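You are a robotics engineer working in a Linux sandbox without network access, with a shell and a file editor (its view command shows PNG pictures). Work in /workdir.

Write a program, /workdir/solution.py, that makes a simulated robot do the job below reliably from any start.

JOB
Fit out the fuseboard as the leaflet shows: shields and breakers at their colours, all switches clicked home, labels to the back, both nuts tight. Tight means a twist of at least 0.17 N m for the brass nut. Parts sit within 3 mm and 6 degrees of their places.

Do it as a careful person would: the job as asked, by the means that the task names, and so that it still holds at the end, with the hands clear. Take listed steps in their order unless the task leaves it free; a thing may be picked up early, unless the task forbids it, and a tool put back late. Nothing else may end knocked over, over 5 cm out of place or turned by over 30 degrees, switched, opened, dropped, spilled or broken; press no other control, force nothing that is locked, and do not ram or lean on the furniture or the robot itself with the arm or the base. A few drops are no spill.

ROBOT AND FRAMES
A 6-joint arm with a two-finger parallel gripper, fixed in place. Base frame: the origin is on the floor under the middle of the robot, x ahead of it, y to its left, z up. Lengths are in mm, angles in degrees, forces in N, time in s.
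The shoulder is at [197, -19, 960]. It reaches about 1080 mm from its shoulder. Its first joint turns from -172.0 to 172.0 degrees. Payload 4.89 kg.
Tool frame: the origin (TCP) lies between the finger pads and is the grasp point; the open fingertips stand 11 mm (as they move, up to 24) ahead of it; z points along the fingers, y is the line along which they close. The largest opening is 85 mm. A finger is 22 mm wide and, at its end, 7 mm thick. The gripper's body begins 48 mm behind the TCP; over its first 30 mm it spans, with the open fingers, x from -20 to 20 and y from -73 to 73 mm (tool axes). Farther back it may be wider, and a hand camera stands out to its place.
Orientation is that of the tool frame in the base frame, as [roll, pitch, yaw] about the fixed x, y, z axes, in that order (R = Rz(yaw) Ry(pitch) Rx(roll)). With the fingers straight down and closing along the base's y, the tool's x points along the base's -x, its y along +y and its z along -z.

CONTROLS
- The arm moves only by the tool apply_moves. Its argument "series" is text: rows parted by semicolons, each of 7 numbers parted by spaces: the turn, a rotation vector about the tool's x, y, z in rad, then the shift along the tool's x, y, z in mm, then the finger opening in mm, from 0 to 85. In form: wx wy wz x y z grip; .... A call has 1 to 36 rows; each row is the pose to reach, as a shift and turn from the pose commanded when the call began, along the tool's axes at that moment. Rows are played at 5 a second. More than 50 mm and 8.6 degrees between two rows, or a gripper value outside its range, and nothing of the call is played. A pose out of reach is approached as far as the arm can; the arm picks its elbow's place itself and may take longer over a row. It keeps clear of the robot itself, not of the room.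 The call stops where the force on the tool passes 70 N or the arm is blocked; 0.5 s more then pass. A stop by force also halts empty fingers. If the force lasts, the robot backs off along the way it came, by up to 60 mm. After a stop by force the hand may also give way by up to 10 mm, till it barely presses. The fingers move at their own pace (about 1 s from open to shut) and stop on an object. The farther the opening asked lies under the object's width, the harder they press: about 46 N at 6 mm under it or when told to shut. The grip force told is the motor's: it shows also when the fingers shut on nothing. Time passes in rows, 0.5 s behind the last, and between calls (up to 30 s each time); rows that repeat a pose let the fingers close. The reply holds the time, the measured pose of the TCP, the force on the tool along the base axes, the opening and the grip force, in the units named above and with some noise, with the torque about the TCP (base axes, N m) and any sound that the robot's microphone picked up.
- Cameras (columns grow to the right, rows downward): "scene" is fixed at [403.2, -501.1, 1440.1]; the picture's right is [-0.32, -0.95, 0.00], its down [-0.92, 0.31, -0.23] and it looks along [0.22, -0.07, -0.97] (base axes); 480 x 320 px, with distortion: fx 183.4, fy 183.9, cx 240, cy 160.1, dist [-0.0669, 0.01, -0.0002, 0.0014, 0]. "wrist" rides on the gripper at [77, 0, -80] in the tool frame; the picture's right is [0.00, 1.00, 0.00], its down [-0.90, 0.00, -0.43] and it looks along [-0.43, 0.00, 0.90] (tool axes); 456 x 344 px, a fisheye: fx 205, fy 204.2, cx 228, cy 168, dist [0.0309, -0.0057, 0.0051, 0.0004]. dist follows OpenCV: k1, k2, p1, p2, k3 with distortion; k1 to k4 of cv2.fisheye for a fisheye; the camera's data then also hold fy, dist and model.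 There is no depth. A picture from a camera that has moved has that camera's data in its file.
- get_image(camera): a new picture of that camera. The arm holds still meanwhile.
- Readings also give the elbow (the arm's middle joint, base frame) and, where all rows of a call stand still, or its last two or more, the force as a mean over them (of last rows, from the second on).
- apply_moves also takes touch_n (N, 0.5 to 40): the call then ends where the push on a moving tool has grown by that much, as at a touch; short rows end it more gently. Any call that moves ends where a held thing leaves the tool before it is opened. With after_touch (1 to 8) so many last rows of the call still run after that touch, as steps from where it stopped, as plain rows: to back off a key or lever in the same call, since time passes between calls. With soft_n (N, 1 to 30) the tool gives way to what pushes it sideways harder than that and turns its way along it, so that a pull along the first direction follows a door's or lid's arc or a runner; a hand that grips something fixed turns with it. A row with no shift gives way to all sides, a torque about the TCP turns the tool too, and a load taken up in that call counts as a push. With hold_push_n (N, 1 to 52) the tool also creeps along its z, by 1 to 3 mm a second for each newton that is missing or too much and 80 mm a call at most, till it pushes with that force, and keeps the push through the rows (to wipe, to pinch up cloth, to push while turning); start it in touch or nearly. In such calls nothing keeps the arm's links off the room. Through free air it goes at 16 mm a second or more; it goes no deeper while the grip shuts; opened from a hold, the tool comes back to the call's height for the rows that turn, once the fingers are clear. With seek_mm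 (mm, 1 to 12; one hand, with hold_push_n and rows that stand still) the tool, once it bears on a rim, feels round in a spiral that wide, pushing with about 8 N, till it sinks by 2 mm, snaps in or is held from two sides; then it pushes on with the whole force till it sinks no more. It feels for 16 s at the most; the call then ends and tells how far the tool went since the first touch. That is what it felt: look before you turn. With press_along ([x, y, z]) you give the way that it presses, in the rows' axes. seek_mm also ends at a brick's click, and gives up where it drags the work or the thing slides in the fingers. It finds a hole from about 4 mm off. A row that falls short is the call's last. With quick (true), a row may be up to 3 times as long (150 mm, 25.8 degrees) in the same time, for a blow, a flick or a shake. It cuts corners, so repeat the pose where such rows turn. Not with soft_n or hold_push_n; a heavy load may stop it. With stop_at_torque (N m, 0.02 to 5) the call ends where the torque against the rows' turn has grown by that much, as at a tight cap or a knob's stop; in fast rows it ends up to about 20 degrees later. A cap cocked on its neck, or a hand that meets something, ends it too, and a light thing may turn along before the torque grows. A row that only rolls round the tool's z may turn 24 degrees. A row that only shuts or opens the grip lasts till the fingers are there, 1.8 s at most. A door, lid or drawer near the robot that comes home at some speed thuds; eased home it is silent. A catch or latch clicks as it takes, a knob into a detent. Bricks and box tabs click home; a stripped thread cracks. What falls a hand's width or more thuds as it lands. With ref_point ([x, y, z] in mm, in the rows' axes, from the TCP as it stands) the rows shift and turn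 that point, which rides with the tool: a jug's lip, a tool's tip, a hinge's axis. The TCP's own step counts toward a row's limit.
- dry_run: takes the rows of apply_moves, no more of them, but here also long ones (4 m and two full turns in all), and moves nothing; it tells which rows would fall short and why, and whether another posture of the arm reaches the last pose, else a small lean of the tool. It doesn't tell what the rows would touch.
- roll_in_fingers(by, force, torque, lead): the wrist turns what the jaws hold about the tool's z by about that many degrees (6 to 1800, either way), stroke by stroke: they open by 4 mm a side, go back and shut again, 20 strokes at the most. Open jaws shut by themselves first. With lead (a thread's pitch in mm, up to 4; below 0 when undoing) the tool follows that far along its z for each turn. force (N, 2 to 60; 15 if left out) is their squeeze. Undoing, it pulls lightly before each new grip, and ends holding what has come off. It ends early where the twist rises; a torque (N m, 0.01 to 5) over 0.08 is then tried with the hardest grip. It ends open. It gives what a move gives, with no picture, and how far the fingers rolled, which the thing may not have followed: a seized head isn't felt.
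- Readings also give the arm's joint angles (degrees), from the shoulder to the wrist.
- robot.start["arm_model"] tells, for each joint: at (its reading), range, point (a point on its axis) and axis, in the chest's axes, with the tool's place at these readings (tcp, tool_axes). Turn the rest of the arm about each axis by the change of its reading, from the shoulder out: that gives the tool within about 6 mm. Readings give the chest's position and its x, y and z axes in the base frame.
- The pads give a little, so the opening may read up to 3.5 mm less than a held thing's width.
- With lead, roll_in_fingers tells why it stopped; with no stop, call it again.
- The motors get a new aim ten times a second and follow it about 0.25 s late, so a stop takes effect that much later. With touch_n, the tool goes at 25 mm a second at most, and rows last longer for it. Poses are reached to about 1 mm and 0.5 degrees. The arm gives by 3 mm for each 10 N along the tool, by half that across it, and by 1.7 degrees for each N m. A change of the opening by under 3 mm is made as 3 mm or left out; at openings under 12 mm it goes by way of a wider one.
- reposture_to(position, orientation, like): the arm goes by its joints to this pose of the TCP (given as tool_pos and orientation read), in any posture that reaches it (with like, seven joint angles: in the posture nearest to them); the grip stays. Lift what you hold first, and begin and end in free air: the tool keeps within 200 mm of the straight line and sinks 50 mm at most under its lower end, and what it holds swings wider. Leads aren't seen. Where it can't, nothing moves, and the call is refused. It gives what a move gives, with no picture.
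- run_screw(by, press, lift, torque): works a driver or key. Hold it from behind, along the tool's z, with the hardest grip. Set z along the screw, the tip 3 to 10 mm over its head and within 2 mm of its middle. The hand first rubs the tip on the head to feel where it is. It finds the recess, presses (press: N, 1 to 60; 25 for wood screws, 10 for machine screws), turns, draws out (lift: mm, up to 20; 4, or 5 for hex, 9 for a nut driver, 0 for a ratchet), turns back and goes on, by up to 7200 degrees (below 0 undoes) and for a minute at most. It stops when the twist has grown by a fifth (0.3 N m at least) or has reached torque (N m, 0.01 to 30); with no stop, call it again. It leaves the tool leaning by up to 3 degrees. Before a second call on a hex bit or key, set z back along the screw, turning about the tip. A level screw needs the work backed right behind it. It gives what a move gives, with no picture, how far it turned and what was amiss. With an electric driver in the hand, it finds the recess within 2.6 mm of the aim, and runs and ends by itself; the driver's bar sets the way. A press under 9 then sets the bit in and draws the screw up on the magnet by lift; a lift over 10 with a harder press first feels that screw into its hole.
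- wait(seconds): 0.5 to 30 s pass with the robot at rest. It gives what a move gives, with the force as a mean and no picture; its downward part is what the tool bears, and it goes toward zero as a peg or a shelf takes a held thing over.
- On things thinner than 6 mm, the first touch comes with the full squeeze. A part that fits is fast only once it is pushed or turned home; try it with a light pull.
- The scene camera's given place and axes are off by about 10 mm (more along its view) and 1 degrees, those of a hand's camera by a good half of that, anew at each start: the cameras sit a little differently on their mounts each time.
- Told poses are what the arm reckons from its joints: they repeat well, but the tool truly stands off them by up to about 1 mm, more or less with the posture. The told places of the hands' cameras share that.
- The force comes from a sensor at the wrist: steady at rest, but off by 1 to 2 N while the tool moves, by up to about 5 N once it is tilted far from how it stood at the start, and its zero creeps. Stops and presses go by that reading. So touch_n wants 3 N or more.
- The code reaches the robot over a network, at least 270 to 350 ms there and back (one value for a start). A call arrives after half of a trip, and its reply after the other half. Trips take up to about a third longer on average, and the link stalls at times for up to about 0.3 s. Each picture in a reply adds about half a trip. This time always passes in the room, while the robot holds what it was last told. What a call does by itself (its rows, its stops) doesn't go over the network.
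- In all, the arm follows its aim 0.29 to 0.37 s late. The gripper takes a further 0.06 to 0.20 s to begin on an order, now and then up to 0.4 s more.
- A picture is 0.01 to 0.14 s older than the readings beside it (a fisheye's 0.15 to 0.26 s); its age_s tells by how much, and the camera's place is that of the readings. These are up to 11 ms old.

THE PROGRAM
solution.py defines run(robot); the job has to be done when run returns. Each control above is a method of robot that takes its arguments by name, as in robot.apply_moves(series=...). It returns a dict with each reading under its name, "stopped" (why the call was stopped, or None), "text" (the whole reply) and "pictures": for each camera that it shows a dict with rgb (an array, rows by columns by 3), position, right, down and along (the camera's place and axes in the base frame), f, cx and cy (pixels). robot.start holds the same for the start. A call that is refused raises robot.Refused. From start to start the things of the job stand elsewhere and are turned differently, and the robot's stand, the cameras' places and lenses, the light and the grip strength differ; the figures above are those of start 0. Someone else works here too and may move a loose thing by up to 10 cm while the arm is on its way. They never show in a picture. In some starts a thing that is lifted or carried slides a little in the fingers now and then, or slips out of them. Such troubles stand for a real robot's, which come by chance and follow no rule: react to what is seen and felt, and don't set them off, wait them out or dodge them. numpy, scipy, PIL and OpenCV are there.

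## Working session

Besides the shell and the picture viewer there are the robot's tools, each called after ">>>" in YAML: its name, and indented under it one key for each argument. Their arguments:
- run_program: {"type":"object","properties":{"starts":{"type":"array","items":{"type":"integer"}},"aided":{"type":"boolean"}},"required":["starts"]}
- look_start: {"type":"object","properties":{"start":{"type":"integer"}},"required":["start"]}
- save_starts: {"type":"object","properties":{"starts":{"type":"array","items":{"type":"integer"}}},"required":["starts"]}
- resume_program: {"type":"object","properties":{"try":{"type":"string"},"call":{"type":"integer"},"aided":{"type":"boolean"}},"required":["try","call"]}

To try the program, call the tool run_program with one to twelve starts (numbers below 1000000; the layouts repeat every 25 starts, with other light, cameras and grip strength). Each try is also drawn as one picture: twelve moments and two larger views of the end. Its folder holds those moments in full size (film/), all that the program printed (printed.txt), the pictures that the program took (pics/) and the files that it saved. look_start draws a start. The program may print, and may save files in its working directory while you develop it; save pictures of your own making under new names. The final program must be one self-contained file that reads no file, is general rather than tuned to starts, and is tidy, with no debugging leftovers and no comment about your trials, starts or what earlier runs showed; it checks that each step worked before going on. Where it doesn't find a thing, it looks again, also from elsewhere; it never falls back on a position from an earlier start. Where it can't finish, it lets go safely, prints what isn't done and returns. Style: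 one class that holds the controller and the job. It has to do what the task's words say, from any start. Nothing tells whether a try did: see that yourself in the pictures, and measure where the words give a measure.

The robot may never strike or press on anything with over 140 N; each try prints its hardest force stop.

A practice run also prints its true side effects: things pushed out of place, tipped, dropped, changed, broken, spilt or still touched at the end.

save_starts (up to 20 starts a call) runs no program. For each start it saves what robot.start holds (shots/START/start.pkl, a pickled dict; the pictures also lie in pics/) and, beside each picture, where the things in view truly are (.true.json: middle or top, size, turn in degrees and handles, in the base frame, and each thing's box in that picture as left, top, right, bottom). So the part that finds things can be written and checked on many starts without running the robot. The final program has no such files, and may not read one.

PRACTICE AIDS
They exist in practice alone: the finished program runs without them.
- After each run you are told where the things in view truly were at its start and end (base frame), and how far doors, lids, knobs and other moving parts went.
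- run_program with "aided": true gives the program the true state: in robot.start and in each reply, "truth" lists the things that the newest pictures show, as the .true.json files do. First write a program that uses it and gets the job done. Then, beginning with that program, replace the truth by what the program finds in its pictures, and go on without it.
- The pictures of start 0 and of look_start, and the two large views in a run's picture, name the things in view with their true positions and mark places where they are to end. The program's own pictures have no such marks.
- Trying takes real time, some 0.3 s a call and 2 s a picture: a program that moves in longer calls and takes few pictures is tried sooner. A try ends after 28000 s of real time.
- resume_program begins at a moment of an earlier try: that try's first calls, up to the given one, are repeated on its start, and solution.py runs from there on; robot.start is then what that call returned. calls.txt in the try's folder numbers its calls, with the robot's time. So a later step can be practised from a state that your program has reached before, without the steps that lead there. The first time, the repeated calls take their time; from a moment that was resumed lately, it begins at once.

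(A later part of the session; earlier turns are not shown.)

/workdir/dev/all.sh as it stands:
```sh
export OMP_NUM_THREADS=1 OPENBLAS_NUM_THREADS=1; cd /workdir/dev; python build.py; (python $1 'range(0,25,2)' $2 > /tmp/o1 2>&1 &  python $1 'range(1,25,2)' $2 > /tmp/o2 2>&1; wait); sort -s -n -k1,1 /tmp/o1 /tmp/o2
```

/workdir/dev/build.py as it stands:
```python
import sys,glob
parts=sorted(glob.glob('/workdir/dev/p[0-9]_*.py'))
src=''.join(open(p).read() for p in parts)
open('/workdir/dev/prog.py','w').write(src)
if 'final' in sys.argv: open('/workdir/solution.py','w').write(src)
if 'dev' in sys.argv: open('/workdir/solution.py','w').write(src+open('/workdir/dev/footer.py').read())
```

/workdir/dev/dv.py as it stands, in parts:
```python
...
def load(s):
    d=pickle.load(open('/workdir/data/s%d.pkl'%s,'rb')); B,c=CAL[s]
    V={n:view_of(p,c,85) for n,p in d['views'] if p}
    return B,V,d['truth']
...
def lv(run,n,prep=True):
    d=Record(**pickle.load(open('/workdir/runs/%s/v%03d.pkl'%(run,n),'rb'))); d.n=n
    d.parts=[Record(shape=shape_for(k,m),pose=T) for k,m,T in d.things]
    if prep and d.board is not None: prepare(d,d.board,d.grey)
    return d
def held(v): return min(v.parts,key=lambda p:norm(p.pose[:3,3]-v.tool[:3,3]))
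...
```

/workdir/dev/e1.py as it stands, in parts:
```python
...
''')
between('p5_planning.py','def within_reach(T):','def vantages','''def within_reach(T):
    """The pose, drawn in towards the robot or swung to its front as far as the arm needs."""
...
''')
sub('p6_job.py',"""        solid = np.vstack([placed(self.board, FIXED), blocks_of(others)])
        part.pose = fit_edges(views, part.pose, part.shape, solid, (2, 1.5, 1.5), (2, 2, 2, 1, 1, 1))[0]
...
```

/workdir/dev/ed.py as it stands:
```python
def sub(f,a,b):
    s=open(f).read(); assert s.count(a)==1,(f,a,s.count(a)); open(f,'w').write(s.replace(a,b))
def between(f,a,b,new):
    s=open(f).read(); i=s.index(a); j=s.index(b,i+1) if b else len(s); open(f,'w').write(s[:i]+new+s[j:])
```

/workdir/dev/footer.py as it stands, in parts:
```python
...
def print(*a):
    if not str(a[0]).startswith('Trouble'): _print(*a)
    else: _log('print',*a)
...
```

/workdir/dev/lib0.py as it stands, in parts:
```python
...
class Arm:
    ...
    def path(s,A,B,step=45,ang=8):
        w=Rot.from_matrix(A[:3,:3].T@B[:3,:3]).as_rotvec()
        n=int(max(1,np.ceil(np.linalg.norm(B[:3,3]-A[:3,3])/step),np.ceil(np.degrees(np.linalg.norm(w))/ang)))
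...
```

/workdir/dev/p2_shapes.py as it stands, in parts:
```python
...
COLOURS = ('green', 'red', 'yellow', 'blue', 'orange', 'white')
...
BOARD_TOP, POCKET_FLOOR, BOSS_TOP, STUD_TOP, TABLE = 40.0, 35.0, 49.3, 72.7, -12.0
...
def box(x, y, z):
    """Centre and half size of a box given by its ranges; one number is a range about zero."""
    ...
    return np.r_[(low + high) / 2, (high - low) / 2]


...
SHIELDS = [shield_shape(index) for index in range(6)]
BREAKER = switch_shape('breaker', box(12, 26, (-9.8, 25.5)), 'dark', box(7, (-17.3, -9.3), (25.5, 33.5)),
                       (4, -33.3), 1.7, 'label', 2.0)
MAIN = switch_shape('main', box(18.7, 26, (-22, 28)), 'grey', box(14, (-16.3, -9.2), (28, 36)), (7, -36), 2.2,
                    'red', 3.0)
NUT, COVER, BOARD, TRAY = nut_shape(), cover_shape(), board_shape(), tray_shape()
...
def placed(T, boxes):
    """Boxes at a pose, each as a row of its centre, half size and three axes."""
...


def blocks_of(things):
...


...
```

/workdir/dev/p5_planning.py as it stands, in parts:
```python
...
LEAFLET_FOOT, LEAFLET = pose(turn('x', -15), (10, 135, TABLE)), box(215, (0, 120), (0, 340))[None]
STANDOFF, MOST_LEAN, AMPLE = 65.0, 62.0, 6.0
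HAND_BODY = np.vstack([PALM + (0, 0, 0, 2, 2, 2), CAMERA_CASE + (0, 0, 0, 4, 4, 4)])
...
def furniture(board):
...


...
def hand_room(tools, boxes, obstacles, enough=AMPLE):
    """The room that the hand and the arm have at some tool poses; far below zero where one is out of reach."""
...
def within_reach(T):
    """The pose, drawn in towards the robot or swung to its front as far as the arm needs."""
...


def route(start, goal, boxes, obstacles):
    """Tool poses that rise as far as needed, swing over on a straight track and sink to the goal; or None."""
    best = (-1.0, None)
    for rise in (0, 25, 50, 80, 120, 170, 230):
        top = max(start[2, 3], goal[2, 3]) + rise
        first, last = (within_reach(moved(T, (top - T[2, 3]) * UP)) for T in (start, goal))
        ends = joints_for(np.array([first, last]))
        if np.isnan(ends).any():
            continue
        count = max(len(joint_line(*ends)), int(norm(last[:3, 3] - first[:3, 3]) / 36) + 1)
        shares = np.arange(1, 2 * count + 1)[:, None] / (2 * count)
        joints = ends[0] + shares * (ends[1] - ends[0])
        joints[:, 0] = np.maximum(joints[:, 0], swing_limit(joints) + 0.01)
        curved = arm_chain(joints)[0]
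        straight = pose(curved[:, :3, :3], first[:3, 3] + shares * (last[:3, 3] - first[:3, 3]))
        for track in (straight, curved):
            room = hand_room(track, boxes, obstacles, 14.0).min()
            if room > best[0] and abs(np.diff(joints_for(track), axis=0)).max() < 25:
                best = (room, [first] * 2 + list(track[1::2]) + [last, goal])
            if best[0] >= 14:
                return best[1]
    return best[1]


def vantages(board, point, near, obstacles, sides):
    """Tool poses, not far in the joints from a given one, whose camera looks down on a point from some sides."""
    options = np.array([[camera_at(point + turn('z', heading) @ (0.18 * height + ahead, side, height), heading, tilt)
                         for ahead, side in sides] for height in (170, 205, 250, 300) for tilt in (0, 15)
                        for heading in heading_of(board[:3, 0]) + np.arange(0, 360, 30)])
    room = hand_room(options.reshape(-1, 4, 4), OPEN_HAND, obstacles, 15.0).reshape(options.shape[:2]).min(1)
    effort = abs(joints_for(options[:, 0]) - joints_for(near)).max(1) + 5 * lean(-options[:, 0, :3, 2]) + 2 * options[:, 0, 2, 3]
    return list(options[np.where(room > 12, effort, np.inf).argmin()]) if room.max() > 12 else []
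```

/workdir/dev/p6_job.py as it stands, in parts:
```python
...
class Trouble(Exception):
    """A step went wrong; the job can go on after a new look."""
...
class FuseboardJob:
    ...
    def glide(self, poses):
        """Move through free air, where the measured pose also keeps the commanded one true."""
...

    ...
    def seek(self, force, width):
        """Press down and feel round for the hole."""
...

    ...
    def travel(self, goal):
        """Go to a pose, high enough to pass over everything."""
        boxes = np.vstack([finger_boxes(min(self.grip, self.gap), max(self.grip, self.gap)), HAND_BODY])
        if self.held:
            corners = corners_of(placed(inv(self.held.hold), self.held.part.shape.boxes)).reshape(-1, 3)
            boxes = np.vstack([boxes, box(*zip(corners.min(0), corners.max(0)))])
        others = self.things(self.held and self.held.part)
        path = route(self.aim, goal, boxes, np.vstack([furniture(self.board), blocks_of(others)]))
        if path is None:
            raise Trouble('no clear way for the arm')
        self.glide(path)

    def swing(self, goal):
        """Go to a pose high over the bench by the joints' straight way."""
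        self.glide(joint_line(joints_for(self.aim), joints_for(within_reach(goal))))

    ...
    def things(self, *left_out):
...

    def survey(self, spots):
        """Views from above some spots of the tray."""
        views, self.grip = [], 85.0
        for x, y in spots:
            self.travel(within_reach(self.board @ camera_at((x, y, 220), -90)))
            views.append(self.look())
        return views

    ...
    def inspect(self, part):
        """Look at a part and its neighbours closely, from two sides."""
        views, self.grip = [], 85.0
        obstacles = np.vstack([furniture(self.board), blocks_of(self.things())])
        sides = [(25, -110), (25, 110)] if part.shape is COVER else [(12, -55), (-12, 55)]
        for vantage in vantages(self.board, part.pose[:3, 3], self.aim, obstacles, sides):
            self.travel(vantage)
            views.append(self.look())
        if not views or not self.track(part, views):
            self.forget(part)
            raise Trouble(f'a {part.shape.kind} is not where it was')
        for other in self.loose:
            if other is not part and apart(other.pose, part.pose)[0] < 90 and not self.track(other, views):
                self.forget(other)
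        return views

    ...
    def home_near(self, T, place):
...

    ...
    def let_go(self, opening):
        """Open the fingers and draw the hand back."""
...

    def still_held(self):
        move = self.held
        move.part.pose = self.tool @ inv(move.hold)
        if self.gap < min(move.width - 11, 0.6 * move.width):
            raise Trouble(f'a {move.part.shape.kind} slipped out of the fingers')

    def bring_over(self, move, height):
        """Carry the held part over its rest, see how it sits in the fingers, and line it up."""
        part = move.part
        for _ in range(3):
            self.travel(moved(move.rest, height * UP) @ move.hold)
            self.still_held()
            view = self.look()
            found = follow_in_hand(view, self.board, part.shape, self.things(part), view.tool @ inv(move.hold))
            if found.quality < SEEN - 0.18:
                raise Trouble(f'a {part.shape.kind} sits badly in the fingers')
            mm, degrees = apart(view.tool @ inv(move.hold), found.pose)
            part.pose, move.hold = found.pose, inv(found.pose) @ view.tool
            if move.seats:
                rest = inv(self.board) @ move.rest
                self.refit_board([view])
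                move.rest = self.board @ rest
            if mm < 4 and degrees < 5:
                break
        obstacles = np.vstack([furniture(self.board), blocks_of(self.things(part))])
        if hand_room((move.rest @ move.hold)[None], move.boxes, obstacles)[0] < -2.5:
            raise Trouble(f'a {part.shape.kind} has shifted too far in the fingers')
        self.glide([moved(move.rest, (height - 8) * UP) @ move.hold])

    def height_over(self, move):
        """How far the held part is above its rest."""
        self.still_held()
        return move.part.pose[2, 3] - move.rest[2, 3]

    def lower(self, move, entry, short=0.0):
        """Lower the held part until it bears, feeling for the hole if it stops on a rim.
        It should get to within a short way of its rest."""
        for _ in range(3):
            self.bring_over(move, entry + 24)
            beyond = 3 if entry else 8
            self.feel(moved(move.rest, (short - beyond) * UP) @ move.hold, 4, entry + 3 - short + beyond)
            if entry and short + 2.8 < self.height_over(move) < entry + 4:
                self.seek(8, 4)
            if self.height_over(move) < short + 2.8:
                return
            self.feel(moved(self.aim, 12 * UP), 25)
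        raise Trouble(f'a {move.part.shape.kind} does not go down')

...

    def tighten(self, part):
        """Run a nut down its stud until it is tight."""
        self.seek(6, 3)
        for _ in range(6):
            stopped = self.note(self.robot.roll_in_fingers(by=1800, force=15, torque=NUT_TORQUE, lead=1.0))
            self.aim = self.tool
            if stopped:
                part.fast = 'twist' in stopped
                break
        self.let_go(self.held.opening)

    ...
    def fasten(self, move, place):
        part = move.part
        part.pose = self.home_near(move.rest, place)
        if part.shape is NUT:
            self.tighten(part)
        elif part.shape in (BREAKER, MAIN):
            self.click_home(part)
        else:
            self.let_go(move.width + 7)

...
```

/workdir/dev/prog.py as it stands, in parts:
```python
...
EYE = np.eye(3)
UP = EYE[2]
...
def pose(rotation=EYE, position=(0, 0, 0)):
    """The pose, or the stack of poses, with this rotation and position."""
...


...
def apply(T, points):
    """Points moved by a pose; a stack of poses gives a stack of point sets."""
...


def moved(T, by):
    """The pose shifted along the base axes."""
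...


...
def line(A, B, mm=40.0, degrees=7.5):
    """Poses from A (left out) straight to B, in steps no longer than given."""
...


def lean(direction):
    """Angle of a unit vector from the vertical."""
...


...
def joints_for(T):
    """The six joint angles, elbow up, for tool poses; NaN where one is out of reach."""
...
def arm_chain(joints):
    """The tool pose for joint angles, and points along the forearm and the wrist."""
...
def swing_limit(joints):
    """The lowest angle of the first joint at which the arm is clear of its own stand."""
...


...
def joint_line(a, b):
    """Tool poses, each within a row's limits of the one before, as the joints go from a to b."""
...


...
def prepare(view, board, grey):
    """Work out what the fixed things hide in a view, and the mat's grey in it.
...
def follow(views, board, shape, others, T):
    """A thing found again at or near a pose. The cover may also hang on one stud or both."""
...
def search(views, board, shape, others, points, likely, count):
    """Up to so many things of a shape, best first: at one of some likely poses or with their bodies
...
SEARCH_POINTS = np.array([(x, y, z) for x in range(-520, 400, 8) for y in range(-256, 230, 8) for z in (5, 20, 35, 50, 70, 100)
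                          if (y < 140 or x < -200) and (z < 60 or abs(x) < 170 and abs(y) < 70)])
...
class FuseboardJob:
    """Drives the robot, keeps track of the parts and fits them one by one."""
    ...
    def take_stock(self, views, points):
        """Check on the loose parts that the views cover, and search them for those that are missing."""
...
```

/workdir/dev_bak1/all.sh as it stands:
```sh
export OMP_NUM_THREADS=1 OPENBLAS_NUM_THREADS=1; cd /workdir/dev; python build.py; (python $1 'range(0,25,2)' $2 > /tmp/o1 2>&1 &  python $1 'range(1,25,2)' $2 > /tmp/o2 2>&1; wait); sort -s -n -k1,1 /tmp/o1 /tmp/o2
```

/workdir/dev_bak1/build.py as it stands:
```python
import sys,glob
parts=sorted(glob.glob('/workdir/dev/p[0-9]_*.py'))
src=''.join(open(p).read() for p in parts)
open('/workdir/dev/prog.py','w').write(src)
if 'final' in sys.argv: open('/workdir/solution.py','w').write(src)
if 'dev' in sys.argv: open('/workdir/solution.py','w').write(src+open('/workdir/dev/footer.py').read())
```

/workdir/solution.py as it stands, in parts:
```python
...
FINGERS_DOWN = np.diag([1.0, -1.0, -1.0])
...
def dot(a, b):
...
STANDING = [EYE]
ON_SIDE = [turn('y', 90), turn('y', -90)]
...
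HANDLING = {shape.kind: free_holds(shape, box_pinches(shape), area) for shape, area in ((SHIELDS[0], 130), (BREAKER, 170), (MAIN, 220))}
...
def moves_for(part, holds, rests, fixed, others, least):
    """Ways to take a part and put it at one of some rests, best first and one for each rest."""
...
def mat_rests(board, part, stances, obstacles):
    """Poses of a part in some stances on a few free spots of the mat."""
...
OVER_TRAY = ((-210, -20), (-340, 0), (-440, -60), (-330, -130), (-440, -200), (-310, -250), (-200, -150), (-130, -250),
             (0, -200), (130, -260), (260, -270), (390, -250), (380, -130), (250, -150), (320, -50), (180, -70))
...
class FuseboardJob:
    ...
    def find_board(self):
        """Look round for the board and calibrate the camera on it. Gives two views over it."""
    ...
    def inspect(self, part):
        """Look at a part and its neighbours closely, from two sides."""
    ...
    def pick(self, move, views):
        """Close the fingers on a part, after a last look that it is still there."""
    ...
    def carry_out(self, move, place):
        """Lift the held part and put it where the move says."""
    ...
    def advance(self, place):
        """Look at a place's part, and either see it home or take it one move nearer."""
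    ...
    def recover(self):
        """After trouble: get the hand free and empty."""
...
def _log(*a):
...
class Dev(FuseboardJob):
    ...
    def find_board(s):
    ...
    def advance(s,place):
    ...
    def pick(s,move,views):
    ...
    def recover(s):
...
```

```bash
cd /workdir/dev; cat > /tmp/e.py <<'EOF'
import sys; sys.path.insert(0,'/workdir/dev')
from ed import *
f='p5_planning.py'
between(f,'def route(start, goal','def vantages(','''def track_for(start, goal, boxes, obstacles):
    """Tool poses on a level track from above the start to above the goal, high enough to be clear; or None."""
    best = (-1.0, None)
    for rise in (0, 25, 50, 80, 120, 170, 230):
        top = max(start[2, 3], goal[2, 3]) + rise
        first, last = (within_reach(moved(T, (top - T[2, 3]) * UP)) for T in (start, goal))
        ends = joints_for(np.array([first, last]))
        if np.isnan(ends).any():
            continue
        count = max(len(joint_line(*ends)), int(norm(last[:3, 3] - first[:3, 3]) / 36) + 1)
        shares = np.linspace(0, 1, 2 * count + 1)[:, None]
        joints = ends[0] + shares * (ends[1] - ends[0])
        joints[:, 0] = np.maximum(joints[:, 0], swing_limit(joints) + 0.01)
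        curved = arm_chain(joints)[0]
        straight = pose(curved[:, :3, :3], first[:3, 3] + shares * (last[:3, 3] - first[:3, 3]))
        for track in (straight, curved):
            room = hand_room(track[1:], boxes, obstacles, HEADROOM).min()
            if room > best[0] and abs(np.diff(joints_for(track[1:]), axis=0)).max() < 25:
                best = (room, track)
            if best[0] >= HEADROOM:
                return best[1]
    return best[1]


def kept_low(track, start, goal, boxes, obstacles):
    """A track let down wherever there is room, so that a part that slips has not far to fall."""
    sinks, index = pose(EYE, np.outer(np.arange(8, 200, 8), -UP)), np.arange(len(track))
    room = hand_room((sinks[:, None] @ track).reshape(-1, 4, 4), boxes, obstacles, HEADROOM).reshape(len(sinks), -1)
    free = 8.0 * np.cumprod(room >= HEADROOM, 0).sum(0)
    free[[0, -1]] = np.minimum(free[[0, -1]], track[[0, -1], 2, 3] - (start[2, 3], goal[2, 3]))
    drop = (free + 12 * np.maximum(abs(index - index[:, None]) - 1, 0)).min(1)
    return pose(EYE, np.outer(drop, -UP)) @ track


''')
sub(f,"STANDOFF, MOST_LEAN, AMPLE = 65.0, 62.0, 6.0","LOW_THINGS = box(900, 600, (TABLE, 26))[None]\nSTANDOFF, MOST_LEAN, AMPLE, HEADROOM = 65.0, 62.0, 6.0, 14.0")
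f='p6_job.py'
between(f,"        others = self.things(self.held and self.held.part)\n","    def swing(",'''        obstacles = self.obstacles(self.held and self.held.part)
        track = track_for(self.aim, goal, boxes, obstacles)
        if track is None:
            raise Trouble('no clear way for the arm')
        if self.held:
            track = kept_low(track, self.aim, goal, boxes, np.vstack([obstacles, placed(self.board, LOW_THINGS)]))
        self.glide([track[0], *track[::2], track[-1], goal])

''')
sub(f,'''    def survey(self, spots):''','''    def obstacles(self, *left_out):
        return np.vstack([furniture(self.board), blocks_of(self.things(*left_out))])

    def survey(self, spots):''')
sub(f,'''        obstacles = np.vstack([furniture(self.board), blocks_of(self.things())])
        sides''','''        sides''')
sub(f,"self.aim, obstacles, sides):","self.aim, self.obstacles(), sides):")
sub(f,'''        obstacles = np.vstack([furniture(self.board), blocks_of(self.things(part))])
        if hand_room((move.rest @ move.hold)[None], move.boxes, obstacles)[0] < -2.5:''','''        if hand_room((move.rest @ move.hold)[None], move.boxes, self.obstacles(part))[0] < -2.5:''')
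sub(f,'''        move = self.held
        obstacles = np.vstack([furniture(self.board), blocks_of(self.things(move.part))])
''','''        move, obstacles = self.held, self.obstacles(self.held.part)
''')
EOF
python /tmp/e.py; python build.py; cat t_plan.py; grep -n "nut" ../runs/017_start6/log.txt | sed -n 1,200p | cut -c1-170 | tail -42
```

```text
from dv import *
import sys
np.set_printoptions(linewidth=200,suppress=True)
def homes_of(B,sh,i):
    if sh.kind=='shield': return B@shift(POCKETS[i],0,42)@HALF_TURNS
    if sh.kind=='breaker': return (B@shift(POCKETS[i],0,59.3))[None]
    if sh.kind=='main': return (B@shift(93,0,56))[None]
    if sh.kind=='nut': return B@shift((-148,148)[i],0,77)@pose(turn('z',np.arange(0,360,15)[:,None]))
for s in eval(sys.argv[1]):
    B,c=CAL[s]; t0=time.time()
    P=[Record(shape=shape_for(k,m),pose=T,failed=[]) for k,m,T in pickle.load(open('../data/f%d.pkl'%s,'rb'))]
    P.sort(key=lambda p:(['shield','breaker','main','nut'].index(p.shape.kind),MATERIALS.index(p.shape.material))); n={}; o=[]
    for p in P:
        i=n[p.shape.kind]=n.get(p.shape.kind,-1)+1
        H=homes_of(B,p.shape,i); others=blocks_of([q for q in P if q is not p]); txt=''
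        for _ in range(3):
            m=None
            for least in (1.2,0):
                for steps in (1,2,3):
                    m=plan(p,H,B,others,least,steps)
                    if m: break
                if m: break
            if not m: txt+='X'; break
            if steps>1 or least<1: txt+='%d%s(w%d+%d %d/%d)'%(steps,'!'*(least<1),m.width,m.opening-m.width,lean(-(p.pose@m.hold)[:3,2]),lean(-(m.rest@m.hold)[:3,2]))
            p.pose=m.rest
            if steps==1: break
        p.pose=H[0]
        if txt: o.append(p.shape.kind[0]+str(i)+':'+txt)
    print(s,'%.1fs'%(time.time()-t0),*o,flush=True)
289:1134 == advance left nut call 464
290:1143     follow nut v[139, 140] q0.93 a1423 (-262.9 80.7 7.8|-4 1 -65) moved 2.0/11.5 ERR(-0 -0 -2 t4/0)
291:1143     follow nut v[139, 140] q0.72 a1161 (-316.2 118.3 0.3|-59 -80 -84) moved 1.3/4.6 ERR(-1 0 -0 t88/88)
292:1143   pick nut (-262.9 80.7 7.8|-4 1 -65) w25/41 lean 4/0 -> (-148.0 -0.0 71.8|-0 0 -75)
293:1147     follow nut v[141] q0.93 a700 (-262.6 82.1 5.7|-5 0 -65) moved 2.5/0.6 ERR(-0 1 -4 t5/0)
295:1162     follow_in_hand nut v142 q0.53 a1301 (-148.7 -0.1 109.6|-5 1 -75) moved 2.9/4.3 ERR(-1 -0 0 t5/0) prior ERR(-0 0 -3 t0/0)
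304:1345 == advance left nut call 484
305:1351     follow nut v[143, 144] q0.54 a1441 (-148.5 -0.5 71.3|6 -5 -151) moved 0.9/76.1 ERR(-0 -0 -0 t6/0)
306:1351    DONE left nut [ 0.7 -0.5  5.9] 
307:1351 == advance right nut call 488
308:1362     follow nut v[145, 146] q0.68 a1429 (-316.9 118.1 3.3|-23 -7 -105) moved 3.0/72.4 ERR(-1 0 3 t20/88)
309:1362   pick nut (-316.9 118.1 3.3|-23 -7 -105) w25/41 lean 13/15 -> (-258.0 -63.0 10.5|0 0 -120)
310:1367     follow nut v[147] q0.71 a705 (-318.0 118.8 -1.5|-10 27 65) moved 5.0/173.0 ERR(-2 1 -2 t27/88)
312:1382     follow_in_hand nut v148 q0.69 a1273 (-258.2 -61.6 29.9|-4 -4 -120) moved 5.2/4.4 ERR(-0 2 -2 t5/74) prior ERR(-1 -0 3 t0/74)
313:1385     follow_in_hand nut v149 q0.69 a1272 (-258.2 -62.3 34.5|-0 0 -120) moved 0.1/0.0 ERR(0 2 -2 t0/69) prior ERR(0 2 -2 t0/69)
316:1393 == advance right nut call 506
317:1400     follow nut v[150, 151] q0.81 a1381 (-247.1 -61.8 9.0|7 -4 65) moved 11.2/174.5 ERR(-1 1 -3 t7/88)
318:1400   pick nut (-247.1 -61.8 9.0|7 -4 65) w25/41 lean 7/0 -> (148.0 0.0 71.8|0 -0 15)
319:1404     follow nut v[152] q0.86 a772 (-246.6 -68.7 20.3|3 28 -123) moved 13.2/169.1 ERR(0 -6 9 t23/88)
321:1416 print Trouble: the grasp on a nut failed
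322:1416 !! TROUBLE the grasp on a nut failed
323:1418 == advance right nut call 518
324:1424     follow nut v[153, 154] q0.76 a1408 (-247.0 -62.2 8.4|2 -1 66) moved 1.1/2.5 ERR(0 0 -3 t3/88)
325:1424   pick nut (-247.0 -62.2 8.4|2 -1 66) w25/41 lean 3/0 -> (148.0 0.0 71.8|0 -0 45)
326:1429     follow nut v[155] q0.85 a721 (-247.9 -64.1 14.6|5 -14 89) moved 6.5/26.5 ERR(-1 -2 3 t14/88)
328:1445     follow_in_hand nut v156 q0.56 a1324 (147.7 0.6 107.1|-0 0 45) moved 0.1/0.0 ERR(1 1 -3 t0/90) prior ERR(1 1 -3 t0/90)
336:1508 == advance right nut call 537
337:1515     follow nut v[157, 158] q0.00 a0 (143.6 -7.4 45.7|-13 7 156) moved 27.4/111.5 ERR(-1 -45 -26 t11/0)
338:1515 print Trouble: a nut is not where it was
339:1515 !! TROUBLE a nut is not where it was
340:1518 == advance right nut call 542
342:1538     search nut want 1: q0.63(143.2 37.8 71.5|9 -7 167)
343:1538 == advance right nut call 552
344:1549     follow nut v[164, 165] q0.63 a1430 (143.8 37.4 71.6|-1 3 -12) moved 0.7/179.6 ERR(-0 -0 0 t3/0)
345:1549   pick nut (143.8 37.4 71.6|-1 3 -12) w25/41 lean 3/0 -> (148.0 0.0 71.8|0 0 -15)
346:1554     follow nut v[166] q0.63 a697 (144.7 38.3 68.1|-5 1 -25) moved 3.8/14.4 ERR(1 1 -3 t5/0)
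348:1568     follow_in_hand nut v167 q0.61 a1320 (147.7 -0.3 106.9|-0 0 -15) moved 0.1/0.0 ERR(-1 -1 -1 t1/0) prior ERR(-1 -1 -1 t1/0)
358:1753 == advance right nut call 573
359:1759     follow nut v[168, 169] q0.61 a1395 (146.9 1.7 70.7|2 3 -24) moved 2.3/9.4 ERR(-1 -0 -1 t4/0)
360:1759    DONE right nut [ 2.  -1.1  3.9] 
371:1772     follow nut v[170, 171, 172] q0.55 a1500 (-149.6 0.1 69.9|-6 -7 -143) moved 2.5/10.1 ERR(-2 -0 -2 t7/0)
372:1772     follow nut v[170, 171, 172] q0.59 a1520 (148.0 1.0 71.1|5 -5 140) moved 1.2/170.2 ERR(-1 -0 -0 t5/0)
```

```bash
cd /workdir/dev; awk '$1>=1425 && $1<=1520' ../runs/017_start6/log.txt | grep -v "follow " | cut -c1-190; echo; grep -A14 "advance left nut" ../runs/017_start2/log.txt | grep -v "follow " | cut -c1-190 | head -24; grep -h "tool went" ../runs/017_*/log.txt | cut -c1-200 | head -30
```

```text
1437     gap 24.8 (-247.1 -61.6 9.0|0 -0 66)  ERR(0 1 -3 t0/88)
1445     follow_in_hand nut v156 q0.56 a1324 (147.7 0.6 107.1|-0 0 45) moved 0.1/0.0 ERR(1 1 -3 t0/90) prior ERR(1 1 -3 t0/90)
1445     refit [-0.01  0.09 -0.24]
1450     call (147.9 0.2 102.0) F [-0.5 -0.5  0.5] g 24.8 row 10: TOUCH; the commanded pose now lies on the row's line
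1450     height 9.5 F0.5
1468     call (142.3 4.5 100.7) F [-0.5 -1.1  8. ] g 24.4  the tool went since the first touch: [6.7, 0.8, -1.2]
1468     height 8.2 F8.0
1484     call (134.6 11.2 95.8) F [-1.3  0.5  5.9] g 24.4 row 3: SANK; the commanded pose is now the measured one the tool went since the first touch: [10.2, 0.8, -4.8]
1504     call (138.6 10.2 99.4) F [-0.4 -0.9  0.5] g 0.0 the grip shut on nothing fingers rolled: 150.0
1508 == advance right nut call 537
1515 print Trouble: a nut is not where it was
1515 !! TROUBLE a nut is not where it was
1518 == advance right nut call 542
1518 == hunt True

 979 == advance left nut call 405
 987   pick nut (-214.7 40.7 9.6|-5 5 -150) w25/41 lean 5/0 -> (-148.0 0.0 71.8|0 0 -150)
 998     gap 24.8 (-215.1 40.5 9.7|-0 0 -150)  ERR(0 -0 -1 t0/0)
1004     follow_in_hand nut v127 q0.40 a1283 (-148.2 -0.5 107.0|0 0 -150) moved 0.3/0.0 ERR(0 -0 -1 t0/0) prior ERR(0 -0 -1 t0/0)
1004     refit [ 0.02 -0.57  0.13]
1010     call (-148.1 0.2 98.1) F [-0.4  0.1 -0.3] g 24.8 row 10: TOUCH; the commanded pose now lies on the row's line
1010     height 5.6 F-0.3
1010     height 5.6 F-0.3
1014     call (-148.1 0.2 98.1) F [-0.1 -1.1  5.1] g 24.8 row 3: SANK; the commanded pose is now the measured one the tool went since the first touch: [-0.1, 0.0, 0.0]
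1078     call (-148.0 -0.4 95.4) F [ 0.1  0.2 -0.3] g 36.0  fingers rolled: 950.0
1143     call (-148.4 0.5 94.6) F [ 0.1 -0.2 -1.2] g 36.0  fingers rolled: 900.0
1180     call (-148.6 0.4 94.4) F [ 0.1  0.9 -0.9] g 36.8 the twist at the wrist rose to the torque asked for fingers rolled: 307.0
1183 == advance left nut call 425
1189    DONE left nut [ 0.1 -1.6  4.8] 
1189 == advance right nut call 429
1197   pick nut (-274.2 20.4 9.0|-5 1 -113) w25/41 lean 4/0 -> (148.0 0.0 71.8|-0 -0 -135)
1210     gap 24.0 (-273.8 20.0 8.3|-0 0 -114)  ERR(1 -0 -2 t0/0)
1218     follow_in_hand nut v133 q0.65 a1272 (147.9 -0.2 106.8|0 0 -135) moved 0.1/0.0 ERR(1 -0 -3 t0/1) prior ERR(2 -0 -3 t0/1)
1218     refit [-0.22  0.76 -0.06]
1223     call (148.6 -0.3 96.8) F [-0.2 -0.4 -0.3] g 24.3 row 11: TOUCH; the commanded pose now lies on the row's line
1223     height 4.3 F-0.3
1223     height 4.3 F-0.3
1228     call (148.6 -0.3 96.7) F [ 1.3 -1.   4.4] g 24.3 row 3: SANK; the commanded pose is now the measured one the tool went since the first touch: [0.0, 0.1, 0.0]
1292     call (148.1 0.2 94.4) F [ 0.1 -0.1 -0.8] g 36.0  fingers rolled: 980.0
 267     call (-8.3 -0.2 61.9) F [-1.4 -0.7  7.4] g 58.1 row 3: SANK; the commanded pose is now the measured one the tool went since the first touch: [-0.5, 0.8, 0.3]
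 314     call (21.7 -0.3 61.9) F [-1.  -1.8  6.8] g 58.1 row 3: SANK; the commanded pose is now the measured one the tool went since the first touch: [-0.7, 0.6, 0.2]
1125     call (-148.0 -0.3 98.1) F [ 0.3 -1.6  6. ] g 24.5 row 3: SANK; the commanded pose is now the measured one the tool went since the first touch: [0.0, 0.0, 0.0]
1335     call (146.5 -1.6 97.0) F [-0.3  0.5  6. ] g 24.8 row 3: SANK; the commanded pose is now the measured one the tool went since the first touch: [0.2, -0.9, -1.1]
 214     call (-97.5 -0.8 60.9) F [-1.7 -0.1  6.4] g 58.0  the tool went since the first touch: [-1.1, 0.6, -1.3]
1623     call (91.4 0.5 88.0) F [-2.2 -0.2  5.6] g 52.0 row 3: SANK; the commanded pose is now the measured one the tool went since the first touch: [1.0, 0.7, -3.4]
1746     call (-148.2 -0.4 97.1) F [-1.3 -0.9  5.2] g 24.4 row 3: SANK; the commanded pose is now the measured one the tool went since the first touch: [-0.1, 0.2, 0.0]
1968     call (148.5 0.0 97.0) F [-1.  -1.5  5.9] g 24.8 row 3: SANK; the commanded pose is now the measured one the tool went since the first touch: [-0.1, 0.0, 0.0]
 901     call (92.9 1.8 88.6) F [-0.5 -0.3  5.7] g 52.0 row 3: SANK; the commanded pose is now the measured one the tool went since the first touch: [0.9, -0.7, -3.2]
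1014     call (-148.1 0.2 98.1) F [-0.1 -1.1  5.1] g 24.8 row 3: SANK; the commanded pose is now the measured one the tool went since the first touch: [-0.1, 0.0, 0.0]
1228     call (148.6 -0.3 96.7) F [ 1.3 -1.   4.4] g 24.3 row 3: SANK; the commanded pose is now the measured one the tool went since the first touch: [0.0, 0.1, 0.0]
 806     call (-8.6 -0.3 89.0) F [0.  0.4 4.2] g 52.0 row 3: SANK; the commanded pose is now the measured one the tool went since the first touch: [0.5, 0.6, -21.3]
1149     call (92.3 1.4 88.6) F [-0.5  0.2  5.6] g 52.0 row 3: SANK; the commanded pose is now the measured one the tool went since the first touch: [1.0, -0.4, -3.5]
1265     call (-147.9 0.3 96.1) F [ 0.8 -1.   5.3] g 24.8 row 3: SANK; the commanded pose is now the measured one the tool went since the first touch: [-0.1, 0.0, 0.0]
1486     call (147.0 -0.1 97.1) F [ 0.1 -0.3  4.8] g 24.8 row 3: SANK; the commanded pose is now the measured one the tool went since the first touch: [-0.1, 0.0, -0.1]
 813     call (-6.4 1.1 88.5) F [-0.5 -1.4  5.7] g 52.0 row 3: SANK; the commanded pose is now the measured one the tool went since the first touch: [-0.1, -1.4, -21.4]
 924     call (52.0 1.0 89.3) F [-0.3 -1.4  5.2] g 52.0 row 3: SANK; the commanded pose is now the measured one the tool went since the first touch: [1.0, -1.4, -21.3]
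1031     call (87.3 3.6 115.9) F [-0.5 -0.7  6.7] g 52.0 row 3: SANK; the commanded pose is now the measured one the tool went since the first touch: [4.2, -2.2, 0.0]
1050     call (92.8 1.4 103.3) F [-0.7 -1.   5.8] g 52.0 row 3: SANK; the commanded pose is now the measured one the tool went since the first touch: [-1.6, -3.4, -12.4]
1173     call (-148.4 -0.5 95.4) F [ 0.2 -1.9  6.1] g 24.4 row 3: SANK; the commanded pose is now the measured one the tool went since the first touch: [0.0, 0.1, -0.1]
1468     call (142.3 4.5 100.7) F [-0.5 -1.1  8. ] g 24.4  the tool went since the first touch: [6.7, 0.8, -1.2]
1484     call (134.6 11.2 95.8) F [-1.3  0.5  5.9] g 24.4 row 3: SANK; the commanded pose is now the measured one the tool went since the first touch: [10.2, 0.8, -4.8]
1580     call (147.1 1.1 97.3) F [-0.8 -0.4  7.5] g 24.4 row 3: SANK; the commanded pose is now the measured one the tool went since the first touch: [0.5, 0.4, -3.7]
1585     call (147.0 1.1 97.2) F [-0.6 -1.6  6.1] g 24.4 row 3: SANK; the commanded pose is now the measured one the tool went since the first touch: [0.1, -0.1, 0.0]
 209     call (-72.0 0.3 60.5) F [-0.1  0.8  6.9] g 57.9  the tool went since the first touch: [2.5, 3.0, -1.3]
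 458     call (-98.5 -0.5 88.9) F [-0.1  0.3  4.7] g 52.0 row 3: SANK; the commanded pose is now the measured one the tool went since the first touch: [1.0, 0.6, -21.3]
1041     call (-148.4 -0.2 98.5) F [ 0.3 -1.5  5.7] g 24.3 row 3: SANK; the commanded pose is now the measured one the tool went since the first touch: [0.0, 0.1, -0.1]
1257     call (149.1 0.5 96.9) F [1.9 0.9 5.1] g 24.8 row 3: SANK; the commanded pose is now the measured one the tool went since the first touch: [0.0, -0.1, 0.0]
```

```bash
cd /workdir/dev; cat > /tmp/e.py <<'EOF'
import sys; sys.path.insert(0,'/workdir/dev')
from ed import *
f='p6_job.py'
sub(f,'''        return move.part.pose[2, 3] - move.rest[2, 3]
''','''        return move.part.pose[2, 3] - move.rest[2, 3]

    def strayed(self, move):
        """Whether feeling round has taken the held part away from its rest."""
        self.still_held()
        return norm((move.part.pose - move.rest)[:2, 3]) > 5
''')
sub(f,"            if self.height_over(move) < short + 2.8:\n","            if self.height_over(move) < short + 2.8 and not self.strayed(move):\n")
sub(f,'''    def tighten(self, part):
        """Run a nut down its stud until it is tight."""
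        self.seek(6, 3)
''','''    def tighten(self, move):
        """Run a nut down its stud until it is tight."""
        self.seek(6, 3)
        if self.strayed(move):
            raise Trouble('a nut has missed its stud')
''')
sub(f,'''                part.fast = 'twist' in stopped
                break
        self.let_go(self.held.opening)''','''                move.part.fast = 'twist' in stopped
                break
        self.let_go(move.opening)''')
sub(f,'''        part.pose = self.home_near(move.rest, place)
        if part.shape is NUT:
            self.tighten(part)''','''        part.pose = self.home_near(move.rest, place)
        if part.shape is NUT:
            self.tighten(move)''')
EOF
python /tmp/e.py; python build.py
cat > t_reg.py <<'EOF'
from dv import *
import re,glob,sys
np.set_printoptions(linewidth=200,suppress=True,precision=1)
kind=sys.argv[2]; res=[]
def truth(v,shape,T):
    if not v.truth: return np.zeros(3),-1
    key={'main':'main','breaker':'breaker','nut':'brass nut','cover':'cover frame'}.get(shape.kind) or shape.material+' shield'
    c=[t for t in v.truth if key in t['name'] and 'centre' in t]
    if not c: return np.zeros(3),-1
    t=min(c,key=lambda t:norm(np.array(t['centre'])-T[:3,3])); return v.board[:3,:3].T@(T[:3,3]-t['centre']),t.get('tilt',-1)
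for f in sorted(glob.glob('../runs/%s/log.txt'%sys.argv[1])):
    R=f.split('/')[2]
    for l in open(f):
        m=re.search(r'follow (\S+) v\[([\d, ]+)\] q(\S+) a\S+ \((\S+) (\S+) (\S+)\|',l)
        if not m or not re.search(kind,m[1]): continue
        ns=eval('['+m[2]+']'); pos=np.array([float(m[k]) for k in (4,5,6)])
        if len(ns)<2: continue
        vs=[lv(R,n) for n in ns]; v=max(vs,key=lambda v:v.n); P=apply(v.board,pos)
        c=[p for p in v.parts if (p.shape.material+'_sh' if p.shape.kind=='shield' else p.shape.kind)==m[1]]
        if not c: continue
        c=min(c,key=lambda p:norm(p.pose[:3,3]-P))
        r=follow(vs,v.board,c.shape,[p for p in v.parts if p is not c],c.pose)
        e,tilt=truth(v,c.shape,r.pose); t=lean(r.pose[:3,2]); res.append((float(m[3]),r.quality,norm(e)))
        if abs(r.quality-float(m[3]))>0.06 or norm(r.pose[:3,3]-P)>2.5 or tilt>=0 and abs(t-tilt)>12:
            print(R[4:],m[1],ns,'q %s->%.2f'%(m[3],r.quality),pos,'err',e,'t%.0f/%.0f'%(t,tilt),flush=True)
print(len(res),np.mean(res,0).round(3).tolist())
EOF
export OMP_NUM_THREADS=1; (python t_reg.py '017_*' nut > /tmp/o1 2>&1 & python t_reg.py '017_start17' 'breaker|cover|main|_sh' >/tmp/o2 2>&1; wait); cat /tmp/o1 /tmp/o2
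```

```text
start10 nut [144, 145] q 0.54->0.78 [-147.3    0.3   70.3] err [ 0.9  0.4 -1.6] t3/0
start10 nut [150, 151] q 0.58->0.82 [148.7   0.2  71.6] err [ 0.8 -0.  -0.3] t5/0
start10 nut [152, 153, 154] q 0.54->0.73 [-148.3    0.3   71.1] err [ 0.   0.7 -0.9] t4/0
start10 nut [152, 153, 154] q 0.59->0.77 [147.7   0.3  71.5] err [ 0.6 -0.1 -0.4] t4/0
start17 nut [251, 252] q 0.58->0.81 [-147.9   -0.4   71. ] err [-0.6 -0.5 -3. ] t7/0
start17 nut [257, 258] q 0.57->0.81 [148.1   0.8  70.9] err [-0.5  0.6 -2.9] t3/0
start17 nut [259, 260, 261] q 0.56->0.74 [-148.4    0.2   70.7] err [-1.5 -0.1 -3.3] t5/0
start17 nut [259, 260, 261] q 0.59->0.77 [147.7   0.4  71.5] err [-0.4 -0.5 -2.4] t4/0
start2 nut [128, 129] q 0.57->0.81 [-148.1    0.    70.2] err [ 0.4 -0.6 -2.5] t5/0
start2 nut [134, 135] q 0.55->0.78 [147.9  -0.   70.7] err [ 0.7 -0.4 -2.2] t4/0
start2 nut [136, 137, 138] q 0.56->0.75 [-148.4   -0.3   71.6] err [-0.1 -1.  -1. ] t4/0
start2 nut [136, 137, 138] q 0.60->0.79 [148.2  -0.2  71.8] err [ 0.8 -0.9 -0.9] t4/0
start3 nut [154, 155] q 0.56->0.80 [-148.1    0.8   70.2] err [ 0.5  0.9 -2. ] t2/0
start3 nut [160, 161] q 0.57->0.81 [147.6  -0.5  70.4] err [-0.1  0.3 -1.7] t3/0
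start3 nut [162, 163, 164] q 0.56->0.73 [-148.1   -0.1   71.3] err [-0.3 -0.5 -0.8] t5/0
start3 nut [162, 163, 164] q 0.59->0.77 [147.8   0.2  71.6] err [-0.2  0.2 -0.6] t3/0
start6 nut [143, 144] q 0.54->0.78 [-148.5   -0.5   71.3] err [-0.1 -0.4 -0.3] t6/0
start6 nut [150, 151] q 0.81->0.88 [-247.1  -61.8    9. ] err [-0.4  0.2  0.8] t87/88
start6 nut [153, 154] q 0.76->0.87 [-247.   -62.2    8.4] err [-0.2 -0.6  0.6] t87/88
start6 nut [157, 158] q 0.00->0.18 [143.6  -7.4  45.7] err [  6.9 -34.7 -26.7] t18/0
start6 nut [164, 165] q 0.63->0.86 [143.8  37.4  71.6] err [-0.4  0.2 -0.5] t4/0
start6 nut [168, 169] q 0.61->0.86 [146.9   1.7  70.7] err [-0.5 -0.6 -0.8] t3/0
start6 nut [170, 171, 172] q 0.55->0.73 [-149.6    0.1   69.9] err [-0.9 -0.6 -0.7] t6/0
start6 nut [170, 171, 172] q 0.59->0.80 [148.    1.   71.1] err [ 0.8 -0.5 -1.3] t9/0
start7 nut [132, 133] q 0.59->0.82 [-147.6   -0.4   71.1] err [-0.1 -0.7 -0.5] t3/0
start7 nut [138, 139] q 0.54->0.76 [148.7   0.2  70.7] err [ 0.5 -0.6 -0.5] t2/0
start7 nut [140, 141, 142] q 0.60->0.77 [-148.1   -0.4   72.1] err [ 0.  -1.   0.2] t4/0
start7 nut [140, 141, 142] q 0.60->0.80 [148.5   0.5  70.7] err [ 0.6  0.4 -1. ] t6/0
80 [0.777, 0.848, 2.057]
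start17 breaker [94, 95] q 0.59->-0.05 [226.  -23.4  35.5] err [-0.6 -0.3 -2.5] t1/0
start17 breaker [94, 95] q 0.58->-0.05 [225.9 -23.6  35.4] err [-0.6 -0.3 -2.5] t1/0
start17 breaker [139, 140] q 0.58->-0.04 [226.3 -22.8  35.8] err [-0.3  0.6 -2.2] t1/0
start17 breaker [139, 140] q 0.59->-0.04 [226.3 -22.5  35.8] err [-0.3  0.6 -2.2] t1/0
start17 breaker [146, 147] q 0.60->-0.06 [226.  -23.1  35.8] err [-0.5  0.  -2.1] t1/0
start17 breaker [146, 147] q 0.60->-0.06 [226.  -23.   35.7] err [-0.5  0.  -2.1] t1/0
start17 breaker [153, 154] q 0.60->-0.06 [226.2 -22.7  35.9] err [-0.4  0.4 -2. ] t1/0
start17 breaker [153, 154] q 0.59->-0.05 [226.1 -22.8  35.9] err [-0.4  0.5 -2. ] t1/0
start17 breaker [160, 161] q 0.60->-0.04 [226.1 -22.5  35.8] err [-0.4  0.6 -2.1] t1/0
start17 breaker [160, 161] q 0.60->-0.04 [226.1 -22.5  35.8] err [-0.4  0.6 -2.1] t1/0
start17 breaker [167, 168] q 0.60->-0.05 [225.8 -22.5  35.8] err [-0.7  0.7 -2.1] t1/0
start17 breaker [167, 168] q 0.59->-0.05 [225.8 -22.5  35.9] err [-0.7  0.7 -2.1] t1/0
start17 breaker [174, 175] q 0.66->0.88 [ 162.5 -152.8   23.7] err [-0.4  0.5 -2.3] t91/90
start17 breaker [259, 260, 261] q 0.57->0.72 [-97.9   0.4  59.7] err [-0.3  0.2 -2.2] t1/0
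start17 breaker [259, 260, 261] q 0.57->0.63 [-68.1   0.7  59.8] err [-0.2  0.4 -2.2] t1/0
start17 breaker [259, 260, 261] q 0.54->0.61 [-37.4   0.5  59.9] err [ 0.   0.9 -2.1] t2/0
start17 breaker [259, 260, 261] q 0.56->0.64 [-8.1 -0.2 59.8] err [-1.1 -0.8 -2.1] t1/0
start17 breaker [259, 260, 261] q 0.54->0.62 [22.4  0.1 59.8] err [-0.2 -0.3 -2.1] t1/0
start17 breaker [259, 260, 261] q 0.55->0.62 [51.8  0.3 59.8] err [-0.6  0.2 -2.1] t1/0
start17 main [259, 260, 261] q 0.66->0.79 [93.1  0.5 56.9] err [-0.2  0.1 -2. ] t1/0
116 [0.815, 0.756, 2.448]
```

```bash
cd /workdir/dev; cat t_find.py; python -c "
from dv import *
B,V,t=load(3); print(list(V)); print(t[:3] if isinstance(t,list) else type(t))"
```

```text
from dv import *
import sys
np.set_printoptions(linewidth=200,suppress=True)
G=np.array([(x,y,z) for x in range(-480,400,8) for y in range(-256,180,8) for z in (5,20,35,50) if y<130 or x<-200])
res={}
for s in eval(sys.argv[1]):
    B,V,tr=load(s); t0=time.time(); g=None; views=[]
    for n,v in V.items():
        if n.startswith('sur') or n in('cal0','cal4'): prepare(v,B,g); g=v.grey; views.append(v)
    line=[]; known=[]
    for nm,sh,cnt in [('breaker',BREAKER,6),('main',MAIN,1)]+[(c+' shield',SHIELDS[i],1) for i,c in enumerate(COLOURS)]+[('nut',NUT,2)]:
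        f=search(views,B,sh,known,apply(B,G),cnt); T=[t for t in tr if nm in t['name']]
        o=[]
        for r in f[:cnt+1]:
            t=min(T,key=lambda t:norm(r.pose[:3,3]-t['centre'])); e=norm(r.pose[:3,3]-t['centre']); a=abs(lean(r.pose[:3,2])-t['tilt'])
            if 'shield' in nm: a=min(a,abs(180-lean(r.pose[:3,2])-t['tilt']))
            o.append(('%.0f'%(100*r.quality))+('' if e<2.5 and a<7 else '!%.0f/%.0f'%(e,a)))
        known+=[r for r in f[:cnt] if r.quality>LIKELY]
        line.append(nm[0]+':'+' '.join(o))
    print(s,'%.0fs'%(time.time()-t0),' | '.join(line),flush=True)
    pickle.dump([(k.shape.kind,k.shape.material,k.pose) for k in known],open('../data/f%d.pkl'%s,'wb'))
['search', 'cal0', 'cal1', 'cal2', 'cal3', 'cal4', 'cal5', 'cal6', 'sur0', 'sur1', 'sur2', 'sur3', 'sur4', 'sur5', 'sur6', 'sur7', 'sur8']
[{'name': 'green shield', 'centre': [666.0, -295.0, 758.0], 'size': [26.0, 58.0, 14.0], 'yaw': 166.0, 'tilt': 0, 'foot_top_z': [751.0, 765.0]}, {'name': 'red shield', 'centre': [561.0, -373.0, 758.0], 'size': [26.0, 58.0, 14.0], 'yaw': -135.0, 'tilt': 0, 'foot_top_z': [751.0, 765.0]}, {'name': 'yellow shield', 'centre': [558.0, -279.0, 758.0], 'size': [26.0, 58.0, 14.0], 'yaw': 104.0, 'tilt': 0, 'foot_top_z': [751.0, 765.0]}]
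```

```bash
cd /workdir/dev; cat > t_find.py <<'EOF'
from dv import *
import sys
class R: start=dict(orientation=[180,0,180],tool_pos=[0,0,0],finger_gap=85,contact_force=[0,0,0],text='',stopped=None)
for s in eval(sys.argv[1]):
    B,V,tr=load(s); t0=time.time(); g=None; views=[]
    for n,v in V.items():
        if n.startswith('sur') or n in('cal0','cal4'): prepare(v,B,g); g=v.grey; views.append(v)
    j=FuseboardJob(R); j.board=B; j.take_stock(views,apply(B,SEARCH_POINTS)); line=[]
    for nm,sh,cnt in [('cover',COVER,1),('breaker',BREAKER,6),('main',MAIN,1)]+[(c+' shield',SHIELDS[i],1) for i,c in enumerate(COLOURS)]+[('nut',NUT,2)]:
        f=[p for p in j.loose if p.shape is sh]; T=[t for t in tr if nm in t['name']]; o=[]
        for r in f:
            t=min(T,key=lambda t:norm(r.pose[:3,3]-t['centre'])); e=norm(r.pose[:3,3]-t['centre']); a=abs(lean(r.pose[:3,2])-t['tilt'])
            if 'shield' in nm: a=min(a,abs(180-lean(r.pose[:3,2])-t['tilt']))
            if e>4 or a>12 or r.quality<.68: o.append('q%.0f!%.0f/%.0f'%(100*r.quality,e,a))
        if len(f)<cnt: o.append('MISSING %d'%(cnt-len(f)))
        if o: line.append(nm+':'+' '.join(o))
    print(s,'%.0fs'%(time.time()-t0),' | '.join(line),flush=True)
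EOF
bash all.sh t_find.py
```

```text
0 7s 
1 7s 
2 9s 
3 7s 
4 7s 
5 8s 
6 16s breaker:MISSING 1 | nut:q67!3/1
7 7s 
8 10s 
9 8s 
10 7s 
11 13s 
12 9s 
13 8s 
14 7s 
15 7s 
16 6s blue shield:q78!7/6
17 7s 
18 9s main:q65!0/4
19 15s 
20 7s 
21 9s 
22 6s 
23 9s 
24 6s 
```

```bash
cd /workdir/dev; python build.py dev; cat >> ../solution.py <<'EOF'

def prepare_test(j):
    def work():
        views=j.find_board(); j.take_stock(views+j.survey(OVER_TRAY),apply(j.board,SEARCH_POINTS))
        place=j.places[-1]
        part=min([p for p in j.loose if p.shape is NUT],key=lambda p:abs(p.pose[2,2]))
        for target in ([FINGERS_DOWN],STANDING):
            for _ in range(4):
                try:
                    views=j.inspect(part); _log('STANCE',lean(part.pose[:3,2]))
                    if dot(part.pose[:3,2],target[0][:,2])>0.9: break
                    others=blocks_of(j.things(part)); fixed=furniture(j.board); move=None
                    for st in (target,ON_SIDE):
                        move=move or next(moves_for(part,HANDLING['nut'],mat_rests(j.board,part,st,np.vstack([fixed,others])),fixed,others,1.2),None)
                    move.seats=move.slotted=False
                    j.pick(move,views); j.carry_out(move,place)
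                except Trouble as t:
                    j.recover()
        j.advance(j.places[0]); j.advance(j.places[0])
    j.work=work
EOF
python -c "import ast;ast.parse(open('/workdir/solution.py').read())"
```

```text
(no output)
```

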